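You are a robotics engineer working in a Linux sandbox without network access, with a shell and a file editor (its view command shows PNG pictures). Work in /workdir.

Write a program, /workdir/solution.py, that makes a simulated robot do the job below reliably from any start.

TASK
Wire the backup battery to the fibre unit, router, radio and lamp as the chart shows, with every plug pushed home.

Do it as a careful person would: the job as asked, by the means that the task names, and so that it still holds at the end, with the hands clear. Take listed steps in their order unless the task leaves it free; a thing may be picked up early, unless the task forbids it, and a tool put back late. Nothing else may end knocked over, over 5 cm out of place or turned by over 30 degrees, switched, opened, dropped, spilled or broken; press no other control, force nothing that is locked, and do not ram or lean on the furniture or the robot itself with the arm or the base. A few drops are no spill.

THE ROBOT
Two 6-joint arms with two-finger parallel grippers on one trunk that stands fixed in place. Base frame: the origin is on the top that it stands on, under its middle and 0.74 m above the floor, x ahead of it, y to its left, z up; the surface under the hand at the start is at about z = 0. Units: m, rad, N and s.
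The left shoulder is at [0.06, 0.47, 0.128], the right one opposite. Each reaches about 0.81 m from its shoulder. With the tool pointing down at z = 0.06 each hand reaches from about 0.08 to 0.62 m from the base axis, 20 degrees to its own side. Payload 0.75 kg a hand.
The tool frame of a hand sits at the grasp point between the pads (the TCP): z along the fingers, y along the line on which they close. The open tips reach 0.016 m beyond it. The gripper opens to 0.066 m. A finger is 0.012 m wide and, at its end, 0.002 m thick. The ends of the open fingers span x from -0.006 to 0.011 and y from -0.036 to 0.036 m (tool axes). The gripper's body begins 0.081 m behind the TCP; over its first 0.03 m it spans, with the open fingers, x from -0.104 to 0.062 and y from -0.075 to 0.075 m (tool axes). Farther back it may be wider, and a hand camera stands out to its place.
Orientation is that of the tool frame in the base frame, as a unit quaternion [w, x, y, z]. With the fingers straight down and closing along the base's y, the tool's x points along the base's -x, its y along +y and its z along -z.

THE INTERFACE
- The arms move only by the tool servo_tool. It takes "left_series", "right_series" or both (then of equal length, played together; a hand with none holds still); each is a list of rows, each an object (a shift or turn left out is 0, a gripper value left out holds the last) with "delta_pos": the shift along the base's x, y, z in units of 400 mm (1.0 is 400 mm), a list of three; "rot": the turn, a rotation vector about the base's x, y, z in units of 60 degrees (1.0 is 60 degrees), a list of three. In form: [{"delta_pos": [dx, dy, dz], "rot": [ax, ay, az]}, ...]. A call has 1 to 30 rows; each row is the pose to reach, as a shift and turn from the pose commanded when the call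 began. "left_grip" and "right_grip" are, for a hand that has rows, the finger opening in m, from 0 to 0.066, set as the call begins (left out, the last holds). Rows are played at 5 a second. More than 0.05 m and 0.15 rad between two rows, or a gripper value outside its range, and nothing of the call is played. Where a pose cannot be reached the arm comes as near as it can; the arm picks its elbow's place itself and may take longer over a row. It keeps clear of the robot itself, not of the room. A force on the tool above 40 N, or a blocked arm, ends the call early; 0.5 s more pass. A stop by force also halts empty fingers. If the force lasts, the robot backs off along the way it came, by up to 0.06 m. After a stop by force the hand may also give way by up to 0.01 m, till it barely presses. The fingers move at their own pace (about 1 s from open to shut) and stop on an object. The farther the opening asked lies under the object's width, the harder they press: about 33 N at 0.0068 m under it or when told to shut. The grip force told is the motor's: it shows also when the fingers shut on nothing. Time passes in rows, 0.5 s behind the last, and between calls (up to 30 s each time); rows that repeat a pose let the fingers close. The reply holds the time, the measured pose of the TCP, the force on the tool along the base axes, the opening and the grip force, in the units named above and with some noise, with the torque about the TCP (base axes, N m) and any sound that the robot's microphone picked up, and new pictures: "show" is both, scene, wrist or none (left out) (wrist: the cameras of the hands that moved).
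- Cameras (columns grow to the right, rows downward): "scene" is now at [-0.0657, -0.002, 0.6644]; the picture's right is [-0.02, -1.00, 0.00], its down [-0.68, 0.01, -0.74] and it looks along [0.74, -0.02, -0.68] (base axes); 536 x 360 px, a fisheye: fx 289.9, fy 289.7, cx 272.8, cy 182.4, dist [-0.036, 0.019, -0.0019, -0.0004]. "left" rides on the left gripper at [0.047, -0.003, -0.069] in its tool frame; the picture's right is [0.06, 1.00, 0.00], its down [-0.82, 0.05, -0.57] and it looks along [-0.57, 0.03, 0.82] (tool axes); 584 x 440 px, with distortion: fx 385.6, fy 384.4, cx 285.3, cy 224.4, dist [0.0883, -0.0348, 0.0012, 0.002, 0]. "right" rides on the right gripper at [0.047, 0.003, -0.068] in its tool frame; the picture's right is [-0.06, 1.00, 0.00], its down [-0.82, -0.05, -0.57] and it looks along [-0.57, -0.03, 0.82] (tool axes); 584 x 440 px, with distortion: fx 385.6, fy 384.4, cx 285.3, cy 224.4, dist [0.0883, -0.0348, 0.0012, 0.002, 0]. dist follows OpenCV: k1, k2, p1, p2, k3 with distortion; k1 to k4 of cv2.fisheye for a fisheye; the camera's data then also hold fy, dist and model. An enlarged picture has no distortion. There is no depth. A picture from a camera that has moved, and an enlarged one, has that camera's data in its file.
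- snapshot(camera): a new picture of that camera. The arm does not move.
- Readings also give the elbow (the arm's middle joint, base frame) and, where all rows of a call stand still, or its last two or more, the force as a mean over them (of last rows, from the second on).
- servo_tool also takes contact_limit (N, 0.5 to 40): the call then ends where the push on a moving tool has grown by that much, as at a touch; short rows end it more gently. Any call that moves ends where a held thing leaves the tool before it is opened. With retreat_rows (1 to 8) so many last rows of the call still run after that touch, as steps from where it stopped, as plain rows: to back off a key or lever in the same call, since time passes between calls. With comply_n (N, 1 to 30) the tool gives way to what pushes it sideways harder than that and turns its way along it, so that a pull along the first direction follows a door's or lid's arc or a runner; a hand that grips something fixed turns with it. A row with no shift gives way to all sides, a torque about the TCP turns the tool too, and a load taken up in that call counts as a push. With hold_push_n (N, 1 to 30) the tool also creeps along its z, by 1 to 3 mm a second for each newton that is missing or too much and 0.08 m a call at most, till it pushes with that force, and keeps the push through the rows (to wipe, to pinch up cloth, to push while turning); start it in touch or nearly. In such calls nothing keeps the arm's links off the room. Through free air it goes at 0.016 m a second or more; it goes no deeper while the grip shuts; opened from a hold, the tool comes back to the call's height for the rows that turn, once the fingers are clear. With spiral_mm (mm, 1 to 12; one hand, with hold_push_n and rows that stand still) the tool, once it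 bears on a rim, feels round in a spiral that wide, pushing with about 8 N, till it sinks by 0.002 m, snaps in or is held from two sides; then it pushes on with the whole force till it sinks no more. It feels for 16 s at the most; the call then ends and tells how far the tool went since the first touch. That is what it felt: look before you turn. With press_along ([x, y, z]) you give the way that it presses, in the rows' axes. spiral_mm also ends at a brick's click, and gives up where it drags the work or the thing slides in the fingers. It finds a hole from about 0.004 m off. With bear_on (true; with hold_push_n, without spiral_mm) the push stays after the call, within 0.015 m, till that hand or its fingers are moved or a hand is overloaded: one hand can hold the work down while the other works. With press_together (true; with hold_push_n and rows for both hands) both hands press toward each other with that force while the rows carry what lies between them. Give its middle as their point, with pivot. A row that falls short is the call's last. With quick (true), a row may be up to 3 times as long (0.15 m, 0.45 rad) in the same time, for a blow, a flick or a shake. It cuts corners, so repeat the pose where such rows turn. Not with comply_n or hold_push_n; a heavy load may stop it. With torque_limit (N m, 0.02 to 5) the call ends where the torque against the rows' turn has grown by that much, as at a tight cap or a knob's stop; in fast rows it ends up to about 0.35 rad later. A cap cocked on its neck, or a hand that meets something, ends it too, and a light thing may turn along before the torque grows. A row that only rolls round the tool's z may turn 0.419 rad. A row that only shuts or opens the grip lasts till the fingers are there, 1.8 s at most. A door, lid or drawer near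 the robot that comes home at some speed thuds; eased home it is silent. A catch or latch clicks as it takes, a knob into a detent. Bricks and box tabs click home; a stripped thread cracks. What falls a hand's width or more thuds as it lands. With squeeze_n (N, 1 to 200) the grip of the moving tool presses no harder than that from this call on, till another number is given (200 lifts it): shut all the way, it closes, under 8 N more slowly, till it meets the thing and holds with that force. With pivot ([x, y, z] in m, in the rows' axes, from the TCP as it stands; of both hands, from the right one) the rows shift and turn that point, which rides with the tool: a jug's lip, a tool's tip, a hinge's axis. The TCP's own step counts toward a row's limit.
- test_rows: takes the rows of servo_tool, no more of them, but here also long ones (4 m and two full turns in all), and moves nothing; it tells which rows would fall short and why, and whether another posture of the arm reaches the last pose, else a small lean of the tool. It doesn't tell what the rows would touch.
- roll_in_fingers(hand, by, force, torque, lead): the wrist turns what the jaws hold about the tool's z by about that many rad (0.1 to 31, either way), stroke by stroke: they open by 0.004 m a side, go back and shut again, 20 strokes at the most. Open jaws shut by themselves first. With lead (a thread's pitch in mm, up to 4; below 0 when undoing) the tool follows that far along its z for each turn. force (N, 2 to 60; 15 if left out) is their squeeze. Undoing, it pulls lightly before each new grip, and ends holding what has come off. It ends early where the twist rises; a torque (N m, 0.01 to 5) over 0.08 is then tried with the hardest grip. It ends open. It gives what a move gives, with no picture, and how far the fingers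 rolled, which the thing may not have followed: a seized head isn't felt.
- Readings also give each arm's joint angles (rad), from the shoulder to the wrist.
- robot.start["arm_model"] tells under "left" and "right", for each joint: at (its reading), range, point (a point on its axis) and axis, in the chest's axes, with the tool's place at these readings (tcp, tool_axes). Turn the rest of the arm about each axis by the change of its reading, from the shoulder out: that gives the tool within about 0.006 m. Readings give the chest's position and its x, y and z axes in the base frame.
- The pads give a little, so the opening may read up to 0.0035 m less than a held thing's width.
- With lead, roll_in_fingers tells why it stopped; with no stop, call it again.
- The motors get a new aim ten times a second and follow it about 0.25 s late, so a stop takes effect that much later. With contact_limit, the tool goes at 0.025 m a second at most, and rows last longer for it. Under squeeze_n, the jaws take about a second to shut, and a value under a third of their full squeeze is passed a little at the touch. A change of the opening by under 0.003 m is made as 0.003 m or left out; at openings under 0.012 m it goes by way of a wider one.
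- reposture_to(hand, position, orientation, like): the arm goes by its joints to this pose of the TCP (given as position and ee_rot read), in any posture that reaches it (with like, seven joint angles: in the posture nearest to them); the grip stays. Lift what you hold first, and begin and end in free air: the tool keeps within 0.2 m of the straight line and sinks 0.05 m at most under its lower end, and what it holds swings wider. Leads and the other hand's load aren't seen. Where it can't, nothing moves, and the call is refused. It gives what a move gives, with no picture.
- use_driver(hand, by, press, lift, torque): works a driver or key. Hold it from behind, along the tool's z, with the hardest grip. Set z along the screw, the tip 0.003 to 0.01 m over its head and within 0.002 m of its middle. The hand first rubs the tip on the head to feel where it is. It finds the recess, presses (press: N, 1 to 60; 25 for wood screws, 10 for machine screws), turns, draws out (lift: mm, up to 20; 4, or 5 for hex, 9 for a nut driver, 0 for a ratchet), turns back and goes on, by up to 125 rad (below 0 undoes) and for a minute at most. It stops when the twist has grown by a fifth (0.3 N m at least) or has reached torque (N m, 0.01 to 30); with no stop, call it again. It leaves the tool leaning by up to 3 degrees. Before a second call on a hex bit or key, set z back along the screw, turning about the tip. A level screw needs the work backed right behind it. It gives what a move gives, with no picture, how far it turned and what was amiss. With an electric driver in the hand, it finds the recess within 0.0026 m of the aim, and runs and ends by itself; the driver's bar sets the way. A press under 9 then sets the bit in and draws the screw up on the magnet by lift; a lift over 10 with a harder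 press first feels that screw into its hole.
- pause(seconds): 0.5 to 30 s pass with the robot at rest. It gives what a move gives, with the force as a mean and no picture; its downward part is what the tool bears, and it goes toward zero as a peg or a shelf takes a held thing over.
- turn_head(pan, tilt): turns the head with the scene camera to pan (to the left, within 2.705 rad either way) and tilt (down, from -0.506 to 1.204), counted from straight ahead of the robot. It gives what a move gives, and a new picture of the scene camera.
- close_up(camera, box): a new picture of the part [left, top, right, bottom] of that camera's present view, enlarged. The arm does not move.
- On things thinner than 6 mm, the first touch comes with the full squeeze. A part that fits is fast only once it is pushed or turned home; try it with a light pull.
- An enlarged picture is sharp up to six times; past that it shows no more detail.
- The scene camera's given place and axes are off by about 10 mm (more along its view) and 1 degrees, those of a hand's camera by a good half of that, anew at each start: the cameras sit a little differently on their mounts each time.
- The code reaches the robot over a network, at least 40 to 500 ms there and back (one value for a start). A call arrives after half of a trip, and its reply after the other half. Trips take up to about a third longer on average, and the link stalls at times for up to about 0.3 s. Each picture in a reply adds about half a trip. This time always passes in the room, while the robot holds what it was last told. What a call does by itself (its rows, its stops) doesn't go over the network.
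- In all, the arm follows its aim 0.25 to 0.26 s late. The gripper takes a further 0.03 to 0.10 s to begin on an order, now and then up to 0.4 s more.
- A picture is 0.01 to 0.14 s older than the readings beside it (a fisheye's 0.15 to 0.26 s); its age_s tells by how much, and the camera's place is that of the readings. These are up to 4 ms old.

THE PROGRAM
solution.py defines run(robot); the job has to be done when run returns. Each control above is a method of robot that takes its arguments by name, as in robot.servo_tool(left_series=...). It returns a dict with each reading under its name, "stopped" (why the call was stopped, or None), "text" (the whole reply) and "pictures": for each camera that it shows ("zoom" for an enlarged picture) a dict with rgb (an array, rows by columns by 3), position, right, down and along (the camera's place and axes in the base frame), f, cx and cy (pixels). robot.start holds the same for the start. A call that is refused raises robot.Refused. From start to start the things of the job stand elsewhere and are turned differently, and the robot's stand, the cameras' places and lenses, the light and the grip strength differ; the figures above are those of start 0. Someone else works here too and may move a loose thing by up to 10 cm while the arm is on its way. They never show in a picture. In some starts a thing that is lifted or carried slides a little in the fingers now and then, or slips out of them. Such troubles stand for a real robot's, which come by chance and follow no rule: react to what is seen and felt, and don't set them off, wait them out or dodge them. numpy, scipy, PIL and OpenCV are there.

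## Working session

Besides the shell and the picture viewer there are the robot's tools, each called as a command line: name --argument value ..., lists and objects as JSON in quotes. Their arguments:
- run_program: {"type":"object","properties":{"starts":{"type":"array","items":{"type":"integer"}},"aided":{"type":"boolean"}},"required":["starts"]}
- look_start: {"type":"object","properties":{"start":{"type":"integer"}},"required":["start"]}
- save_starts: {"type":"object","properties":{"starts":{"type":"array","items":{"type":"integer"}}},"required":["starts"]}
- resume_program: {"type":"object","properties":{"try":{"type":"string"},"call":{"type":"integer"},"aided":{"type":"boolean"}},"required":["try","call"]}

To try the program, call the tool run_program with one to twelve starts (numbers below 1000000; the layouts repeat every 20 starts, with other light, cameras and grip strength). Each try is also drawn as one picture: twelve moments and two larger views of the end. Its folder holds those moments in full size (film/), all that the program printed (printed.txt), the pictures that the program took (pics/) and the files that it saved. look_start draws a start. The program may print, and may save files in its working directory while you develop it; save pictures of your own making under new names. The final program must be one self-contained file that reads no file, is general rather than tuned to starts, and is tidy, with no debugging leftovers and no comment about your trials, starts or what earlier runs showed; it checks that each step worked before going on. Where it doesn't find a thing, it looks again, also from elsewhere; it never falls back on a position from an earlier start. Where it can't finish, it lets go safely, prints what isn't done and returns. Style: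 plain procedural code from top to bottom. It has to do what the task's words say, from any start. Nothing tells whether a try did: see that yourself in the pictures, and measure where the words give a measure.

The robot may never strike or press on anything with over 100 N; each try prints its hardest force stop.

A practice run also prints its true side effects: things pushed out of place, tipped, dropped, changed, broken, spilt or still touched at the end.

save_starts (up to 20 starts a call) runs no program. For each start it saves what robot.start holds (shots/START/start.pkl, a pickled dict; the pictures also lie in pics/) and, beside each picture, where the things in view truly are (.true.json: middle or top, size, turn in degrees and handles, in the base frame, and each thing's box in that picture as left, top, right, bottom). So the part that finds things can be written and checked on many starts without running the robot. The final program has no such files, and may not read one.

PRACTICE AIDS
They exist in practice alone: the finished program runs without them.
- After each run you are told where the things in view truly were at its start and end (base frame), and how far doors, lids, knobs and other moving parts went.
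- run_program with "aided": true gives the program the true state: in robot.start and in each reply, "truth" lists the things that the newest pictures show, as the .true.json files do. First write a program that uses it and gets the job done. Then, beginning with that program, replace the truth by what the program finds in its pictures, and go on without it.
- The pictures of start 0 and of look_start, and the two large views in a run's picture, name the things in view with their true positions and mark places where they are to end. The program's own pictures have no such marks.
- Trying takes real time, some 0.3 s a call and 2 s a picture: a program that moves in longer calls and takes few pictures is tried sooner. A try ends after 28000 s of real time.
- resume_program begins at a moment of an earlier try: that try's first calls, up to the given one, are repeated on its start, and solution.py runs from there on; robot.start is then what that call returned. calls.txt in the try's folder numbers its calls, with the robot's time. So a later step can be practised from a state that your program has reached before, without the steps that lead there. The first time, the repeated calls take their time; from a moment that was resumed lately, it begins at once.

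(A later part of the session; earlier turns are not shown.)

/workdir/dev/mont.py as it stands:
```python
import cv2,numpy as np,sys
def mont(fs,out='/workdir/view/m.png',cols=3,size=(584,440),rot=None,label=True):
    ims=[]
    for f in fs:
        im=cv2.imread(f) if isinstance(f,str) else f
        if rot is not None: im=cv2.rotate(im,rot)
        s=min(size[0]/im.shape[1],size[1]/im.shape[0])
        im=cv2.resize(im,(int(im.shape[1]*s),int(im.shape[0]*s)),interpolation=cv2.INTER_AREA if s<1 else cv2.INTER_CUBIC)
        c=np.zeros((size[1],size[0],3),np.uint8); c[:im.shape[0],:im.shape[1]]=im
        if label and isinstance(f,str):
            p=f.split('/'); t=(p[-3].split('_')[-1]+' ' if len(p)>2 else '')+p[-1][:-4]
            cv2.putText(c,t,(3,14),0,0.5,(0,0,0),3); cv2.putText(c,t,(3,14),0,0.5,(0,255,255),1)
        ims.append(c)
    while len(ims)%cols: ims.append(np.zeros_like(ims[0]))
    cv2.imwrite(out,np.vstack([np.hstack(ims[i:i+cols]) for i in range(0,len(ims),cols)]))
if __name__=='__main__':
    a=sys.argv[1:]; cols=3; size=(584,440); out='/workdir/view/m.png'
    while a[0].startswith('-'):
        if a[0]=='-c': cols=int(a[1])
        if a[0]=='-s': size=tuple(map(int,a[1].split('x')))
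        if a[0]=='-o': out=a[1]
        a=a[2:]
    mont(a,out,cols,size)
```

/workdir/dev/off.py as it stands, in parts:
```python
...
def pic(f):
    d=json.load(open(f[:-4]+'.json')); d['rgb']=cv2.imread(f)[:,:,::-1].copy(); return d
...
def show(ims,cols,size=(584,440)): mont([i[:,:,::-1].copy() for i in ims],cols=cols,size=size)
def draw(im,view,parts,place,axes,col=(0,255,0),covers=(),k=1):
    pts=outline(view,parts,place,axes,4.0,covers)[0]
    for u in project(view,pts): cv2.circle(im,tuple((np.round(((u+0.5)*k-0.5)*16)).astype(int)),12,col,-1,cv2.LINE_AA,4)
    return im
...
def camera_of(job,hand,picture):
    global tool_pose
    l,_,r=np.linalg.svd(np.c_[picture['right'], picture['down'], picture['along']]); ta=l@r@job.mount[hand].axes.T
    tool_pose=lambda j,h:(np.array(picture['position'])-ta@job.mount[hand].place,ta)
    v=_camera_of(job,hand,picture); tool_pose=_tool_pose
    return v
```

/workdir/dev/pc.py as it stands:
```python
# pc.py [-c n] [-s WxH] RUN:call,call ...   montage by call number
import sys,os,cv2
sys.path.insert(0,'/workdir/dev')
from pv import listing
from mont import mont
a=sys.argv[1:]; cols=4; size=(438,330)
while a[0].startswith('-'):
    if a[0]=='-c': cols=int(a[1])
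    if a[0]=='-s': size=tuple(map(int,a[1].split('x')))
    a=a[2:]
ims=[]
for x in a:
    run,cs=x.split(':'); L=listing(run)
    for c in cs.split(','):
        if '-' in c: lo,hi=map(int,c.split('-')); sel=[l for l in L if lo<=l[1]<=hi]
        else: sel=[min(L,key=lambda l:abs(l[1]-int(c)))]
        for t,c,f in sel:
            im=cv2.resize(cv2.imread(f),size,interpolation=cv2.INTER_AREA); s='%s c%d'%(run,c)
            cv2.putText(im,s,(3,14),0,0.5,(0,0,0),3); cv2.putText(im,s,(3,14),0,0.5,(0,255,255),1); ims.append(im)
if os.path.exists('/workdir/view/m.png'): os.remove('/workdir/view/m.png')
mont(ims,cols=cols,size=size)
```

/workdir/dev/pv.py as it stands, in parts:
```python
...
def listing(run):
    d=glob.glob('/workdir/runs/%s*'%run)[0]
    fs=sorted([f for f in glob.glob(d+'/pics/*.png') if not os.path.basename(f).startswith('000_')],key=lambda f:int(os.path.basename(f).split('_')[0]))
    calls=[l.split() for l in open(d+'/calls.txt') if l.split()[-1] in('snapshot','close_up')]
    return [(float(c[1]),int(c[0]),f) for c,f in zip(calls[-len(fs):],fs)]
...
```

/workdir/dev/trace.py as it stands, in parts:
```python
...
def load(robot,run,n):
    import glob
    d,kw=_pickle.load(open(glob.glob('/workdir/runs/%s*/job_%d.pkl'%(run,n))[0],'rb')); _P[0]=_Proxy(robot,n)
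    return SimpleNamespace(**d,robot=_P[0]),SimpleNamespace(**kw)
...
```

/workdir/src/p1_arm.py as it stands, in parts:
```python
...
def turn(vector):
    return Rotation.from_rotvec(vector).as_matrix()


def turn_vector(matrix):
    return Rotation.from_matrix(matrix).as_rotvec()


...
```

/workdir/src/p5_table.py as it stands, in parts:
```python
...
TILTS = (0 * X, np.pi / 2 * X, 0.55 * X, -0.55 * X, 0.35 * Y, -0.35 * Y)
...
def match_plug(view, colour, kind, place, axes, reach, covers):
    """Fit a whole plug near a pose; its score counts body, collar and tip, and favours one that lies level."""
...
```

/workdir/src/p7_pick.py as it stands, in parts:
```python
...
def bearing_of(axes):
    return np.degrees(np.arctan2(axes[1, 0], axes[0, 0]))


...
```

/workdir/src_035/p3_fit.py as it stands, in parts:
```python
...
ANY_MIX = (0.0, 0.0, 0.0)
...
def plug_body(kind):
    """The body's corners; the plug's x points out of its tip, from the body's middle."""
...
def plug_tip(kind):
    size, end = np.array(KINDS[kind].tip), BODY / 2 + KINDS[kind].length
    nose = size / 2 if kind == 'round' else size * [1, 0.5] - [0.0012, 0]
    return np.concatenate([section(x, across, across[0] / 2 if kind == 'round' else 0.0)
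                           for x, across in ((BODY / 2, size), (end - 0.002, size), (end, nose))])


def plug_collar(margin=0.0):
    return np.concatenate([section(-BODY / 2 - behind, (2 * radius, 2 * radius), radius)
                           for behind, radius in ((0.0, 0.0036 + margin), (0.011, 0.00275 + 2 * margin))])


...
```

```bash
cd /workdir && cut -c1-220 runs/039_start20/trace.txt; grep -o "^[0-9]* \|white [a-z ]*\[[^;]*" runs/039_start20/truth.txt | tr '\n' ' ' | sed 's/ \([0-9]*\)  /\n\1 /g' | grep white | awk '{k=$0; sub(/^[0-9]* /,"",k); if(k!=p) print; p=k}' | head -30; python3 dev/pc.py -c 4 039_start20:350-413
```

```text
349 755 == connect USB A 754.4
352 764 look left 0.1264 [[0.3971 0.084 1.6] [0.4471 0.1734 1.575]]
353 764 recognise white flat 1.573 0.9932 lead 0.3863 [0.3983 0.094 0.007] bearing -90.15 tilt [0.4271 2.259] 2
357 772 recognise white flat 1.419 0.7638 lead 1.419 [0.3946 0.098 -0.000] bearing -89.04 tilt [-0.423 12.16] 6
357 772 pick white flat {'hand': 'left', 'facing': 180, 'pitch': 11, 'roll': 8, 'lean': 0, 'cost': np.float64(42.518089114463244)} [0.3949 0.100 0.003] -89.04 0.000 [0 0] [0 0]
357 772 SETBACK the white plug cannot be taken this way
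360 778 == connect USB A 777.5
363 784 shift [0.3949 0.100 0.003] -89.04 to [0.3981 0.081 0.005] -145 {'hand': 'left', 'facing': 0, 'pitch': 0, 'roll': 0}
367 794 recognise white flat 1.443 0.8795 lead 1.443 [0.3938 0.1011 0.002] bearing -90.06 tilt [-5.712 22.95] 3
367 794 pick white flat {'hand': 'left', 'facing': 0, 'pitch': 0, 'roll': -20} [0.394 0.1007 0.003] -90.06 0.000 [0 0] [0 0]
367 794 SETBACK the white plug cannot be taken this way
370 800 == connect USB A 799.6
373 810 SETBACK the white plug lies out of reach
376 815 == connect USB A 814.8
378 817 look left 0.1007 [[0.3971 0.085 1.6] [0.4451 0.1737 1.582]]
379 817 recognise white flat 1.564 0.9916 lead 0.3648 [0.398 0.095 0.007] bearing -89.89 tilt [1.625 1.915] 12
381 821 shift [0.398 0.095 0.007] -89.89 to [0.3981 0.081 0.005] -95 {'hand': 'left', 'facing': 0, 'pitch': -10, 'roll': 0}
385 831 recognise white flat 1.519 0.9022 lead 1.519 [0.3938 0.1013 0.001] bearing -89.81 tilt [-4.12 10.02] 1
385 831 pick white flat {'hand': 'left', 'facing': 0, 'pitch': 0, 'roll': -10} [0.3943 0.1007 0.003] -89.81 0.000 [0 0] [0 0]
385 831 SETBACK the white plug cannot be taken this way
388 837 == connect USB A 836.6
391 846 shift [0.3943 0.1007 0.003] -89.81 to [0.3981 0.081 0.005] -145 {'hand': 'left', 'facing': 0, 'pitch': 0, 'roll': 0}
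395 857 recognise white flat 1.4 0.8116 lead 1.4 [0.3941 0.100 0.002] bearing -89.05 tilt [-0.1613 -46.8] 6
395 857 pick white flat {'hand': 'left', 'facing': 0, 'pitch': 0, 'roll': -20} [0.3942 0.100 0.003] -89.05 -0.005 [0 0] [0 0]
397 860 recognise white flat 1.351 0.842 lead 1.351 [0.3933 0.1007 0.002] bearing -88.32 tilt [1.119 0.8988] 6
400 866  down [-0.1288 -0.1719 -3.667] 0.014
402 870  trail [0.5243 0.1698 0.066] [0.4014 0.084 0.016]
350  white flat [0.394, 0.107, 0.005] y0 t90 h11 white small flat [0.444, 0.187, 0.009] y122 t90 h17
351 white flat [0.394, 0.107, 0.005] y0 t90 h11 white small flat [0.444, 0.187, 0.009] y122 t90 h17
401 white flat [0.396, 0.107, 0.005] y2 t90 h11 white small flat [0.444, 0.187, 0.009] y124 t90 h17
402 white flat [0.395, 0.106, 0.035] y1 t89 h14 white small flat [0.444, 0.187, 0.009] y125 t90 h17
403 white flat [0.518, 0.17, 0.048] y-54 t91 h12 white small flat [0.484, 0.227, 0.009] y103 t90 h17
404 white flat [0.396, 0.085, 0.015] y-55 t90 h13 white small flat [0.449, 0.192, 0.009] y-91 t90 h17
405 white flat [0.397, 0.084, 0.006] y-55 t90 h11 white small flat [0.449, 0.191, 0.009] y-160 t90 h17
406 white flat [0.399, 0.079, 0.011] y-42 t87 h22 white small flat [0.449, 0.192, 0.009] y90 t90 h17
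413 white flat [0.399, 0.079, 0.011] y-42 t87 h22 white small flat [0.449, 0.192, 0.009] y90 t90 h17 
```

View /workdir/view/m.png

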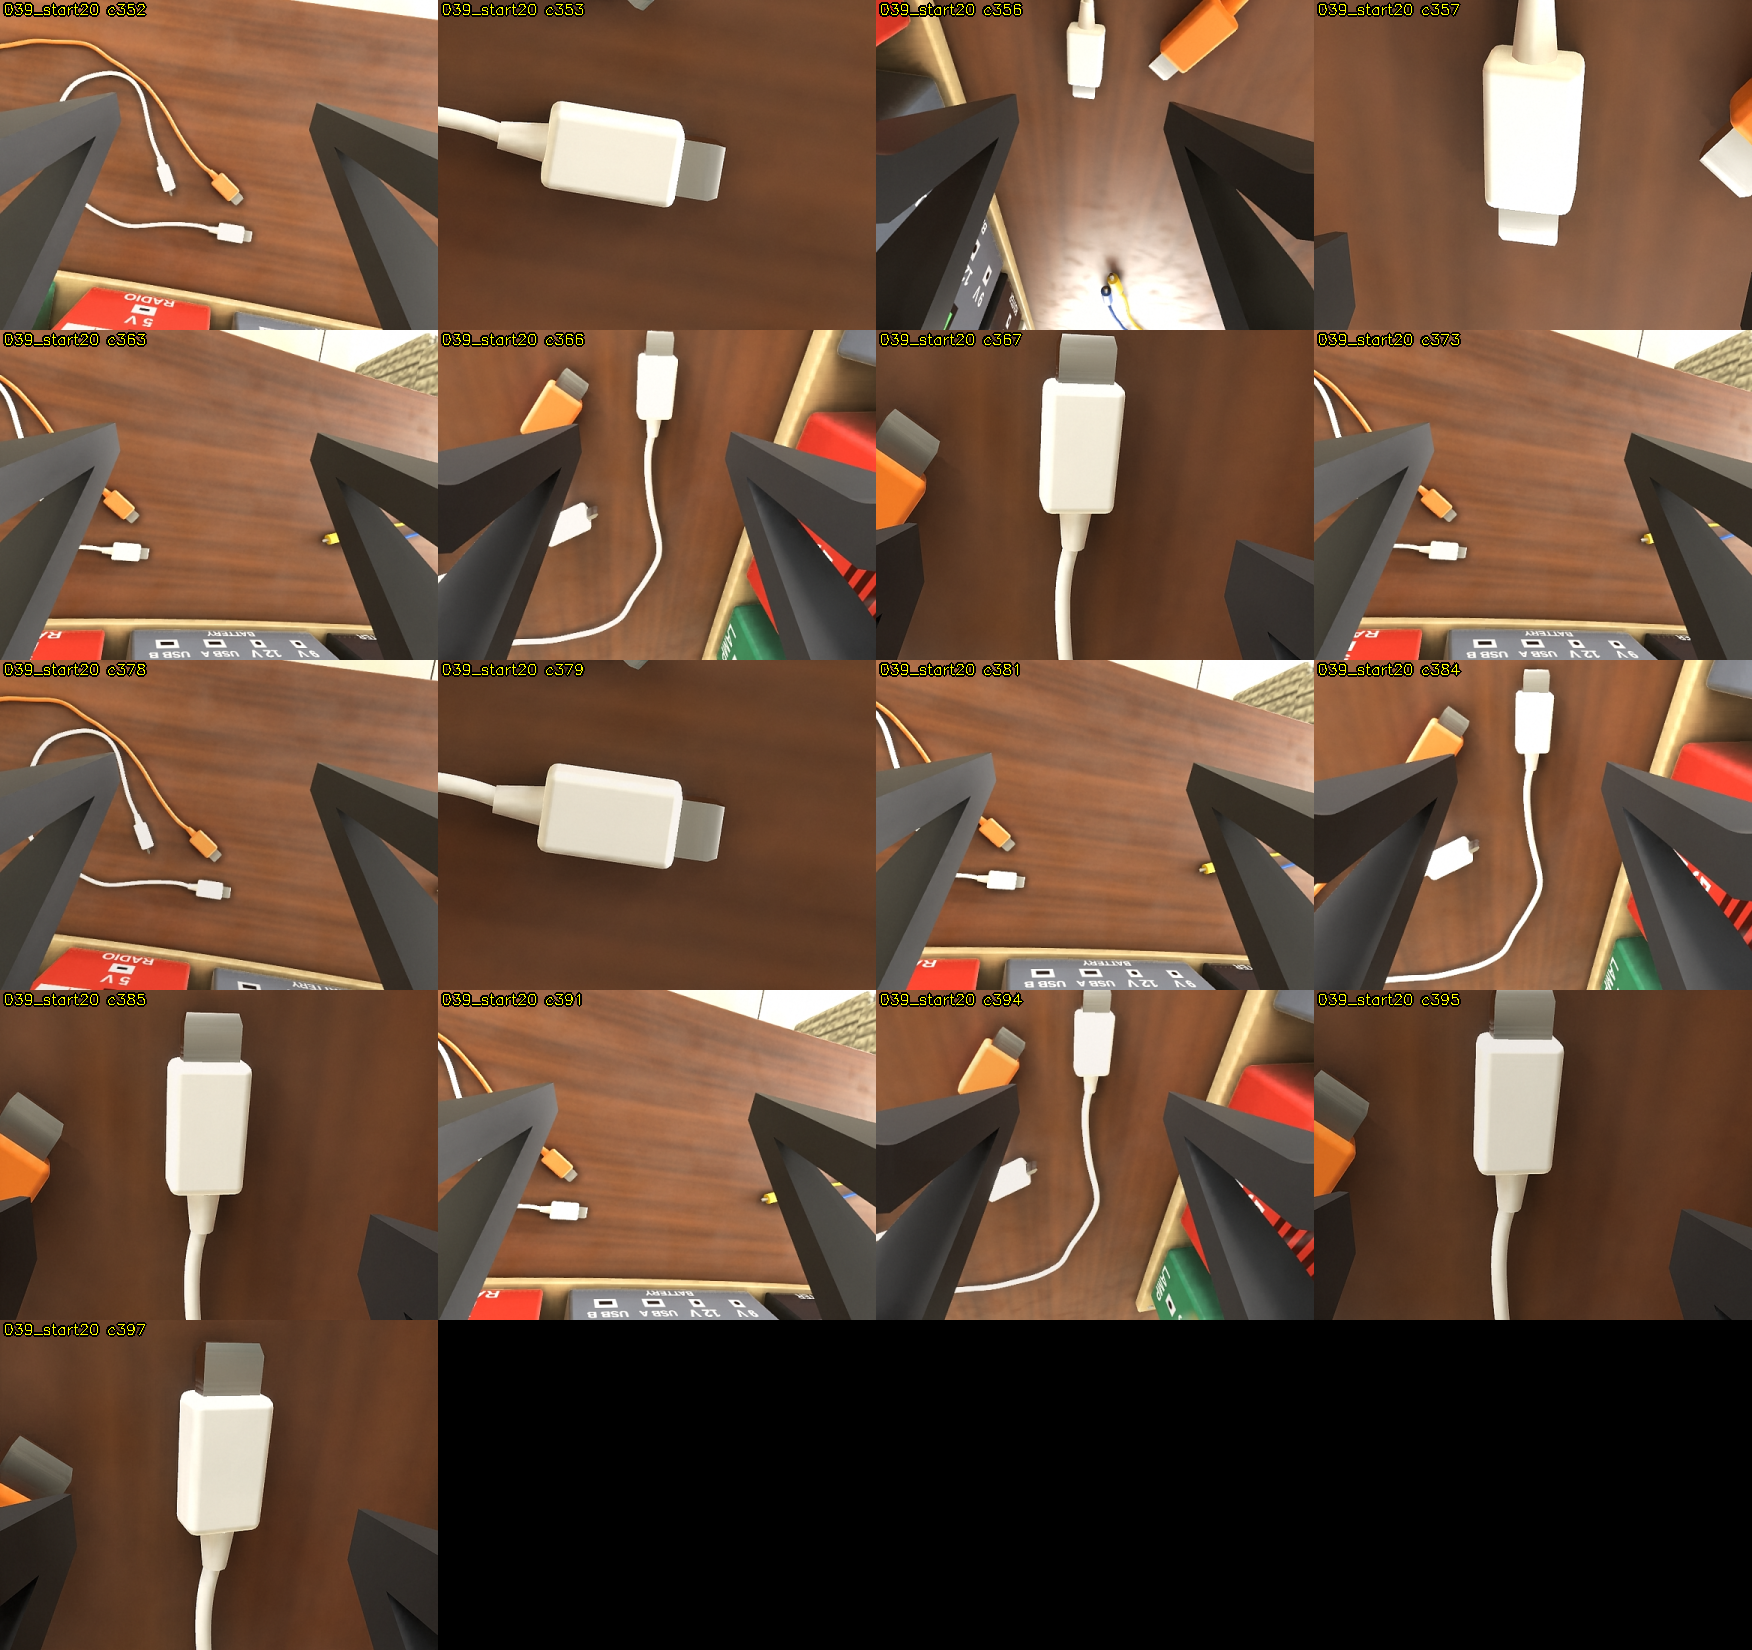

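```bash
cd /workdir && cat dev/pv.py dev/mont.py; cat dev/t30.py | head -50; cat dev/t28.py | head -40; ls runs/039_start20/pics | head -8; cat runs/039_start20/pics/$(ls runs/039_start20/pics | grep json | head -3 | tail -1) | head -c 900
```

```text
# pv.py RUN [-c n] [-s WxH] t0:t1 ... | t ...   -> montage of the program's pictures by robot time
import sys,glob,os,cv2,numpy as np
sys.path.insert(0,'/workdir/dev')
from mont import mont
def listing(run):
    d=glob.glob('/workdir/runs/%s*'%run)[0]
    fs=sorted([f for f in glob.glob(d+'/pics/*.png') if not os.path.basename(f).startswith('000_')],key=lambda f:int(os.path.basename(f).split('_')[0]))
    calls=[l.split() for l in open(d+'/calls.txt') if l.split()[-1] in('snapshot','close_up')]
    return [(float(c[1]),int(c[0]),f) for c,f in zip(calls[-len(fs):],fs)]
if __name__=='__main__':
    a=sys.argv[1:]; L=listing(a[0]); a=a[1:]; cols=4; size=(438,330)
    while a[0].startswith('-'):
        if a[0]=='-c': cols=int(a[1])
        if a[0]=='-s': size=tuple(map(int,a[1].split('x')))
        a=a[2:]
    sel=[]
    for x in a:
        if ':' in x:
            p=[float(v) for v in x.split(':')]; sel+=[l for l in L if p[0]<=l[0]<=p[1]][::int(p[2]) if len(p)>2 else 1]
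        else: sel.append(min(L,key=lambda l:abs(l[0]-float(x))))
    ims=[]
    for t,c,f in sel:
        im=cv2.resize(cv2.imread(f),size,interpolation=cv2.INTER_AREA); s='%.1f c%d %s'%(t,c,os.path.basename(f)[:-4])
        cv2.putText(im,s,(3,14),0,0.5,(0,0,0),3); cv2.putText(im,s,(3,14),0,0.5,(0,255,255),1); ims.append(im)
    if os.path.exists('/workdir/view/m.png'): os.remove('/workdir/view/m.png')
    mont(ims,cols=cols,size=size)
import cv2,numpy as np,sys
def mont(fs,out='/workdir/view/m.png',cols=3,size=(584,440),rot=None,label=True):
    ims=[]
    for f in fs:
        im=cv2.imread(f) if isinstance(f,str) else f
        if rot is not None: im=cv2.rotate(im,rot)
        s=min(size[0]/im.shape[1],size[1]/im.shape[0])
        im=cv2.resize(im,(int(im.shape[1]*s),int(im.shape[0]*s)),interpolation=cv2.INTER_AREA if s<1 else cv2.INTER_CUBIC)
        c=np.zeros((size[1],size[0],3),np.uint8); c[:im.shape[0],:im.shape[1]]=im
        if label and isinstance(f,str):
            p=f.split('/'); t=(p[-3].split('_')[-1]+' ' if len(p)>2 else '')+p[-1][:-4]
            cv2.putText(c,t,(3,14),0,0.5,(0,0,0),3); cv2.putText(c,t,(3,14),0,0.5,(0,255,255),1)
        ims.append(c)
    while len(ims)%cols: ims.append(np.zeros_like(ims[0]))
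    cv2.imwrite(out,np.vstack([np.hstack(ims[i:i+cols]) for i in range(0,len(ims),cols)]))
if __name__=='__main__':
    a=sys.argv[1:]; cols=3; size=(584,440); out='/workdir/view/m.png'
    while a[0].startswith('-'):
        if a[0]=='-c': cols=int(a[1])
        if a[0]=='-s': size=tuple(map(int,a[1].split('x')))
        if a[0]=='-o': out=a[1]
        a=a[2:]
    mont(a,out,cols,size)
exec(open('/workdir/dev/off.py').read())
np.set_printoptions(precision=3,suppress=True,linewidth=220)
import pickle,re
run='/workdir/runs/035_start2'
d,kw=pickle.load(open(sorted(glob.glob(run+'/job_??.pkl'))[0],'rb')); job=SimpleNamespace(**d)
for name,pl in (('USB B',(0.42,0.105)),('radio',(0.41,0.195)),('router',(0.426,-0.33)),('USB A',(0.4263,-0.066))):
    sock=job.sockets[name]; print(name,[(g.hand,g.pitch,g.lean) for g in sock.stances], inverse(sock.stances[0].hand,*push_pose(job,sock,sock.stances[0],0)))
    for b in list(range(135,175,5)) if name in('USB B','radio','USB A') else range(180,225,5):
        plug=lying(sock.kind,np.array(pl),b); out=[]
        for roll in (0,8,-8,20,-20):
            g=SimpleNamespace(**{**vars(sock.stances[0]),'roll':roll}); p,ax=grip_pose(plug,g)
            j=inverse(g.hand,p,ax)
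            out.append('%d: j6 %.2f r %.3f c %.3f %s%s'%(roll,j[5],np.linalg.norm(wrist_offset(g.hand,p,ax)),clearance(job,g.hand,p,ax),'T' if can_take(job,plug,g,0.008) else '-','S' if turns_short_way(g.hand,(p,ax),push_pose(job,sock,g,0)) else '-'))
        print(b,' | '.join(out))
exec(open('/workdir/dev/off.py').read())
np.set_printoptions(precision=3,suppress=True,linewidth=220)
import pickle
d,kw=pickle.load(open('/workdir/runs/035_start7/job_149.pkl','rb')); job=SimpleNamespace(**d)
S=np.loadtxt('/workdir/runs/035_start7/servo.txt')
print(job.board.place,np.degrees(turn_vector(job.board.axes)),np.degrees(turn_vector(job.tilt['left'])))
for r in S[(S[:,0]>=154)&(S[:,0]<=159)]:
    q=r[9:15]; p,ax,_=forward('left',q); pts=arm_points(job,'left',p,ax)
    dist=np.linalg.norm(pts-AERIAL_TIP,axis=1)
    print(r[0],q,r[3:9],p,'clear',clearance(job,'left',p,ax),'aerial',dist.min(),pts[dist.argmin()],dist.argmin()%42)
sock=job.sockets['USB B']; plug=lying('flat',np.array([0.4107,0.1124]),169.7)
g=pushing_grip(job,plug,sock,0.008); print(g)
p,ax=grip_pose(plug,g)
for back in (0,0.02,0.04,0.06):
    pp=p-ax[:,2]*back; print(back,inverse('left',pp,ax),clearance(job,'left',pp,ax))
job.reading={'left_joint angles':np.insert(S[S[:,0]==154][0][9:15],2,0),'left_position':forward('left',S[S[:,0]==154][0][9:15])[0]}
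start,sa=tool_pose(job,'left'); place=p-ax[:,2]*0.06
for h in (0.1,0.14):
  poses=[(np.r_[start[:2],max(start[2],h)],sa),(np.r_[place[:2],max(place[2],h)],ax),(place,ax)]
  for j in joint_path(job,'left',poses,0.035):
    pp,a,_=forward('left',j); pts=arm_points(job,'left',pp,a); print(h,j,pp,'%.4f'%clearance(job,'left',pp,a),'%.4f'%np.linalg.norm(pts-AERIAL_TIP,axis=1).min())
404_left.json
404_left.png
405_zoom.json
405_zoom.png
409_left.json
409_left.png
410_zoom.json
410_zoom.png
{"position": [0.4078, 0.1697, 0.134], "right": [0.9922, 0.0593, -0.1096], "down": [0.1204, -0.6847, 0.7188], "along": [-0.0324, -0.7264, -0.6865], "f": 385.6, "cx": 285.3, "cy": 224.4, "fy": 384.4, "dist": [0.0883, -0.0348, 0.0012, 0.002, 0], "model": "radial", "age_s": 0.037}
```

```bash
cd /workdir && cat dev/off.py; cat dev/t26.py | head -40; ls runs/039_start20/pics | tr '\n' ' '
```

```text
import glob,json,pickle,sys,numpy as np,cv2
exec(''.join(open(f).read() for f in sorted(glob.glob('/workdir/src/p*.py'))))
np.set_printoptions(precision=3,suppress=True,linewidth=200)
sys.path.insert(0,'/workdir/dev')
from mont import mont
def pic(f):
    d=json.load(open(f[:-4]+'.json')); d['rgb']=cv2.imread(f)[:,:,::-1].copy(); return d
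def offjob(s):
    class R: start=pickle.load(open(f'/workdir/shots/{s%20}/start.pkl','rb'))
    return new_job(R)
def pics(run):
    hand=None
    for f in sorted(glob.glob(f'/workdir/runs/{run}/pics/*.png')):
        k=f.split('_')[-1][:-4]
        if k in('left','right'): hand=k
        if k!='scene' and '000_' not in f: yield f,hand,k
def show(ims,cols,size=(584,440)): mont([i[:,:,::-1].copy() for i in ims],cols=cols,size=size)
def draw(im,view,parts,place,axes,col=(0,255,0),covers=(),k=1):
    pts=outline(view,parts,place,axes,4.0,covers)[0]
    for u in project(view,pts): cv2.circle(im,tuple((np.round(((u+0.5)*k-0.5)*16)).astype(int)),12,col,-1,cv2.LINE_AA,4)
    return im
ERR={(0,'left'):(-1,-2.1,-6.5),(0,'right'):(4.7,2.8,-6.7),(1,'left'):(-6.9,-2.5,6),(2,'left'):(2.4,-1.8,-6.7),(2,'right'):(-0.6,0.6,-2.3),(3,'left'):(4,-2.9,-8.6),(3,'right'):(11.2,3,-14.2),(4,'left'):(5.1,-.9,-5.8),(5,'left'):(-9.8,3,6.1),(6,'left'):(-.8,7.2,-.4),(6,'right'):(-.8,.4,-.4),(7,'left'):(-7.4,2.3,5.6),(7,'right'):(-3.1,-6.9,-2.2),(8,'left'):(-2.2,1.1,-4.2),(9,'left'):(2.4,-.3,-7.1),(9,'right'):(-4.8,4.1,5.9)}
def caljob(s):
    job=offjob(s)
    for h in HANDS: job.mount[h].error=np.array(ERR.get((s,h),(0,0,0)))/1000
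    job.board=SimpleNamespace(place=np.array([0.3,0,0]),axes=np.eye(3))
    return job
PAL=np.array([[0,0,255],[255,255,0],[255,100,0],[255,255,255],[0,0,0]],np.uint8)
def trace(*a): print(*a)
def trace_state(*a,**k): pass
def trace_servo(*a,**k): pass
from pv import listing
def at(run,t): return pic(min(listing(run),key=lambda l:abs(l[0]-t))[2])

_camera_of=camera_of; _tool_pose=tool_pose
def camera_of(job,hand,picture):
    global tool_pose
    l,_,r=np.linalg.svd(np.c_[picture['right'], picture['down'], picture['along']]); ta=l@r@job.mount[hand].axes.T
    tool_pose=lambda j,h:(np.array(picture['position'])-ta@job.mount[hand].place,ta)
    v=_camera_of(job,hand,picture); tool_pose=_tool_pose
    return v
exec(open('/workdir/dev/off.py').read())
def trace(*a): pass
job=offjob(0)
for x in (0.27,0.30,0.33):
  for y in (-0.08,-0.04,0,0.04,0.08):
    job.board=SimpleNamespace(place=np.array([x,y,0]),axes=np.eye(3))
    out=[]
    for n in ('12 V','USB A','USB B','radio'):
        kind,ac,_=SOCKETS[n]
        so=SimpleNamespace(name=n,kind=kind,axes=INWARDS,place=job.board.place+[0,ac,SOCKET_HEIGHT])
        o=n+':'
        for h in HANDS:
            st=stances(job,so,PUSH_GRIP,LEANS if kind=='round' else [0],[h])
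            if st:
                g=st[0]; p=push_pose(job,so,g,0.005)
                o+=' %s p%d(%d) c%.0f sl%.0f cl%.0f'%(h[0],g.pitch,len(st),g.cost,1000*(REACH-np.linalg.norm(wrist_offset(h,*p))),1000*clearance(job,h,*p))
        out.append(o)
    print(x,y,' | '.join(out))
404_left.json 404_left.png 405_zoom.json 405_zoom.png 409_left.json 409_left.png 410_zoom.json 410_zoom.png 416_left.json 416_left.png 419_left.json 419_left.png 420_zoom.json 420_zoom.png 426_left.json 426_left.png 432_left.json 432_left.png 433_zoom.json 433_zoom.png 435_left.json 435_left.png 438_left.json 438_left.png 439_zoom.json 439_zoom.png 445_left.json 445_left.png 449_left.json 449_left.png 450_zoom.json 450_zoom.png 452_zoom.json 452_zoom.png 
```

```bash
cd /workdir && cat > dev/t32.py <<'E'
exec(open('/workdir/dev/off.py').read())
d,kw=pickle.load(open('/workdir/runs/039_start20/job_349.pkl','rb')); job=SimpleNamespace(**d)
L={c:f for t,c,f in listing('039_start20')}
print(np.degrees(turn_vector(job.tilt['left'])))
ims=[]
for c in (353,357,367,385,395,397):
    view=camera_of(job,'left',pic(L[c]))
    for v in TILTS[:4]:
        axes=turn(Z*np.radians(-90))@turn(v)
        p=match_plug(view,'white','flat',np.array([0.395,0.099,0.005]),axes,0.008,[])
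        print(c,v,'%.2f %.2f'%(p.score,p.share),p.place,bearing_of(p.axes),np.degrees(np.arcsin(p.axes[2,:2])))
        im=view.rgb.copy(); draw(im,view,[(plug_body('flat'),ANY_MIX),(plug_tip('flat'),ANY_MIX),(plug_collar(),ANY_MIX)],p.place,p.axes,(255,0,0)); ims.append(im)
show(ims,4,(460,346))
E
python3 dev/t32.py
```

```text
[ 0.056 -3.241  0.383]
353 [0. 0. 0.] 1.57 0.99 [0.398 0.094 0.006] -90.26646356924394 [0.436 2.413]
353 [1.571 0.    0.   ] 1.35 0.88 [0.399 0.094 0.007] -89.31886974253486 [ 4.682 61.288]
353 [0.55 0.   0.  ] 1.53 0.96 [0.398 0.094 0.008] -89.32591774553943 [ 4.874 24.843]
353 [-0.55 -0.   -0.  ] 1.40 0.95 [0.398 0.094 0.008] -89.2773967201607 [  5.164 -26.55 ]
357 [0. 0. 0.] 1.68 0.99 [0.395 0.102 0.004] -88.82764748557264 [0.563 2.534]
357 [1.571 0.    0.   ] 0.64 0.53 [0.399 0.111 0.016] -88.70688857064151 [ 0.569 88.88 ]
357 [0.55 0.   0.  ] 1.28 0.74 [0.394 0.101 0.001] -87.7741601522594 [10.906 27.755]
357 [-0.55 -0.   -0.  ] 1.33 0.70 [0.395 0.103 0.006] -88.94524076567352 [ -0.026 -11.394]
367 [0. 0. 0.] 1.40 0.89 [0.393 0.101 0.001] -89.44624382393711 [-1.663 10.399]
367 [1.571 0.    0.   ] 1.20 0.84 [0.395 0.1   0.009] -89.84827092752651 [-7.232 63.962]
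367 [0.55 0.   0.  ] 1.44 0.88 [0.393 0.101 0.001] -90.11079704337497 [-5.557 22.684]
367 [-0.55 -0.   -0.  ] 1.43 0.87 [0.393 0.101 0.   ] -90.19854517678685 [ -7.452 -36.302]
385 [0. 0. 0.] 1.52 0.90 [0.393 0.101 0.   ] -89.81859485016791 [-4.012 10.118]
385 [1.571 0.    0.   ] 1.44 0.88 [0.393 0.1   0.002] -90.19060873773952 [-5.386 44.439]
385 [0.55 0.   0.  ] 1.43 0.87 [0.393 0.101 0.002] -90.11057965149385 [-5.679 24.106]
385 [-0.55 -0.   -0.  ] 1.44 0.88 [0.393 0.101 0.   ] -90.20004831694261 [ -8.083 -37.451]
395 [0. 0. 0.] 1.39 0.88 [0.394 0.1   0.003] -88.93431304170903 [0.785 2.106]
395 [1.571 0.    0.   ] 0.71 0.52 [0.397 0.099 0.009] -90.21988156082124 [-8.119 76.299]
395 [0.55 0.   0.  ] 1.25 0.83 [ 0.393  0.102 -0.   ] -89.78608867380534 [-2.879 10.794]
395 [-0.55 -0.   -0.  ] 1.40 0.81 [0.394 0.1   0.002] -89.10896852670625 [ -0.118 -46.875]
397 [0. 0. 0.] 1.35 0.84 [0.393 0.101 0.002] -88.30596576351229 [1.276 0.884]
397 [1.571 0.    0.   ] 1.17 0.79 [0.393 0.101 0.002] -88.53329125697648 [ 0.673 48.346]
397 [0.55 0.   0.  ] 1.35 0.84 [0.393 0.101 0.002] -88.3117848398758 [1.246 0.942]
397 [-0.55 -0.   -0.  ] 1.16 0.79 [0.393 0.101 0.002] -88.46863928006003 [  0.91  -48.126]
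```

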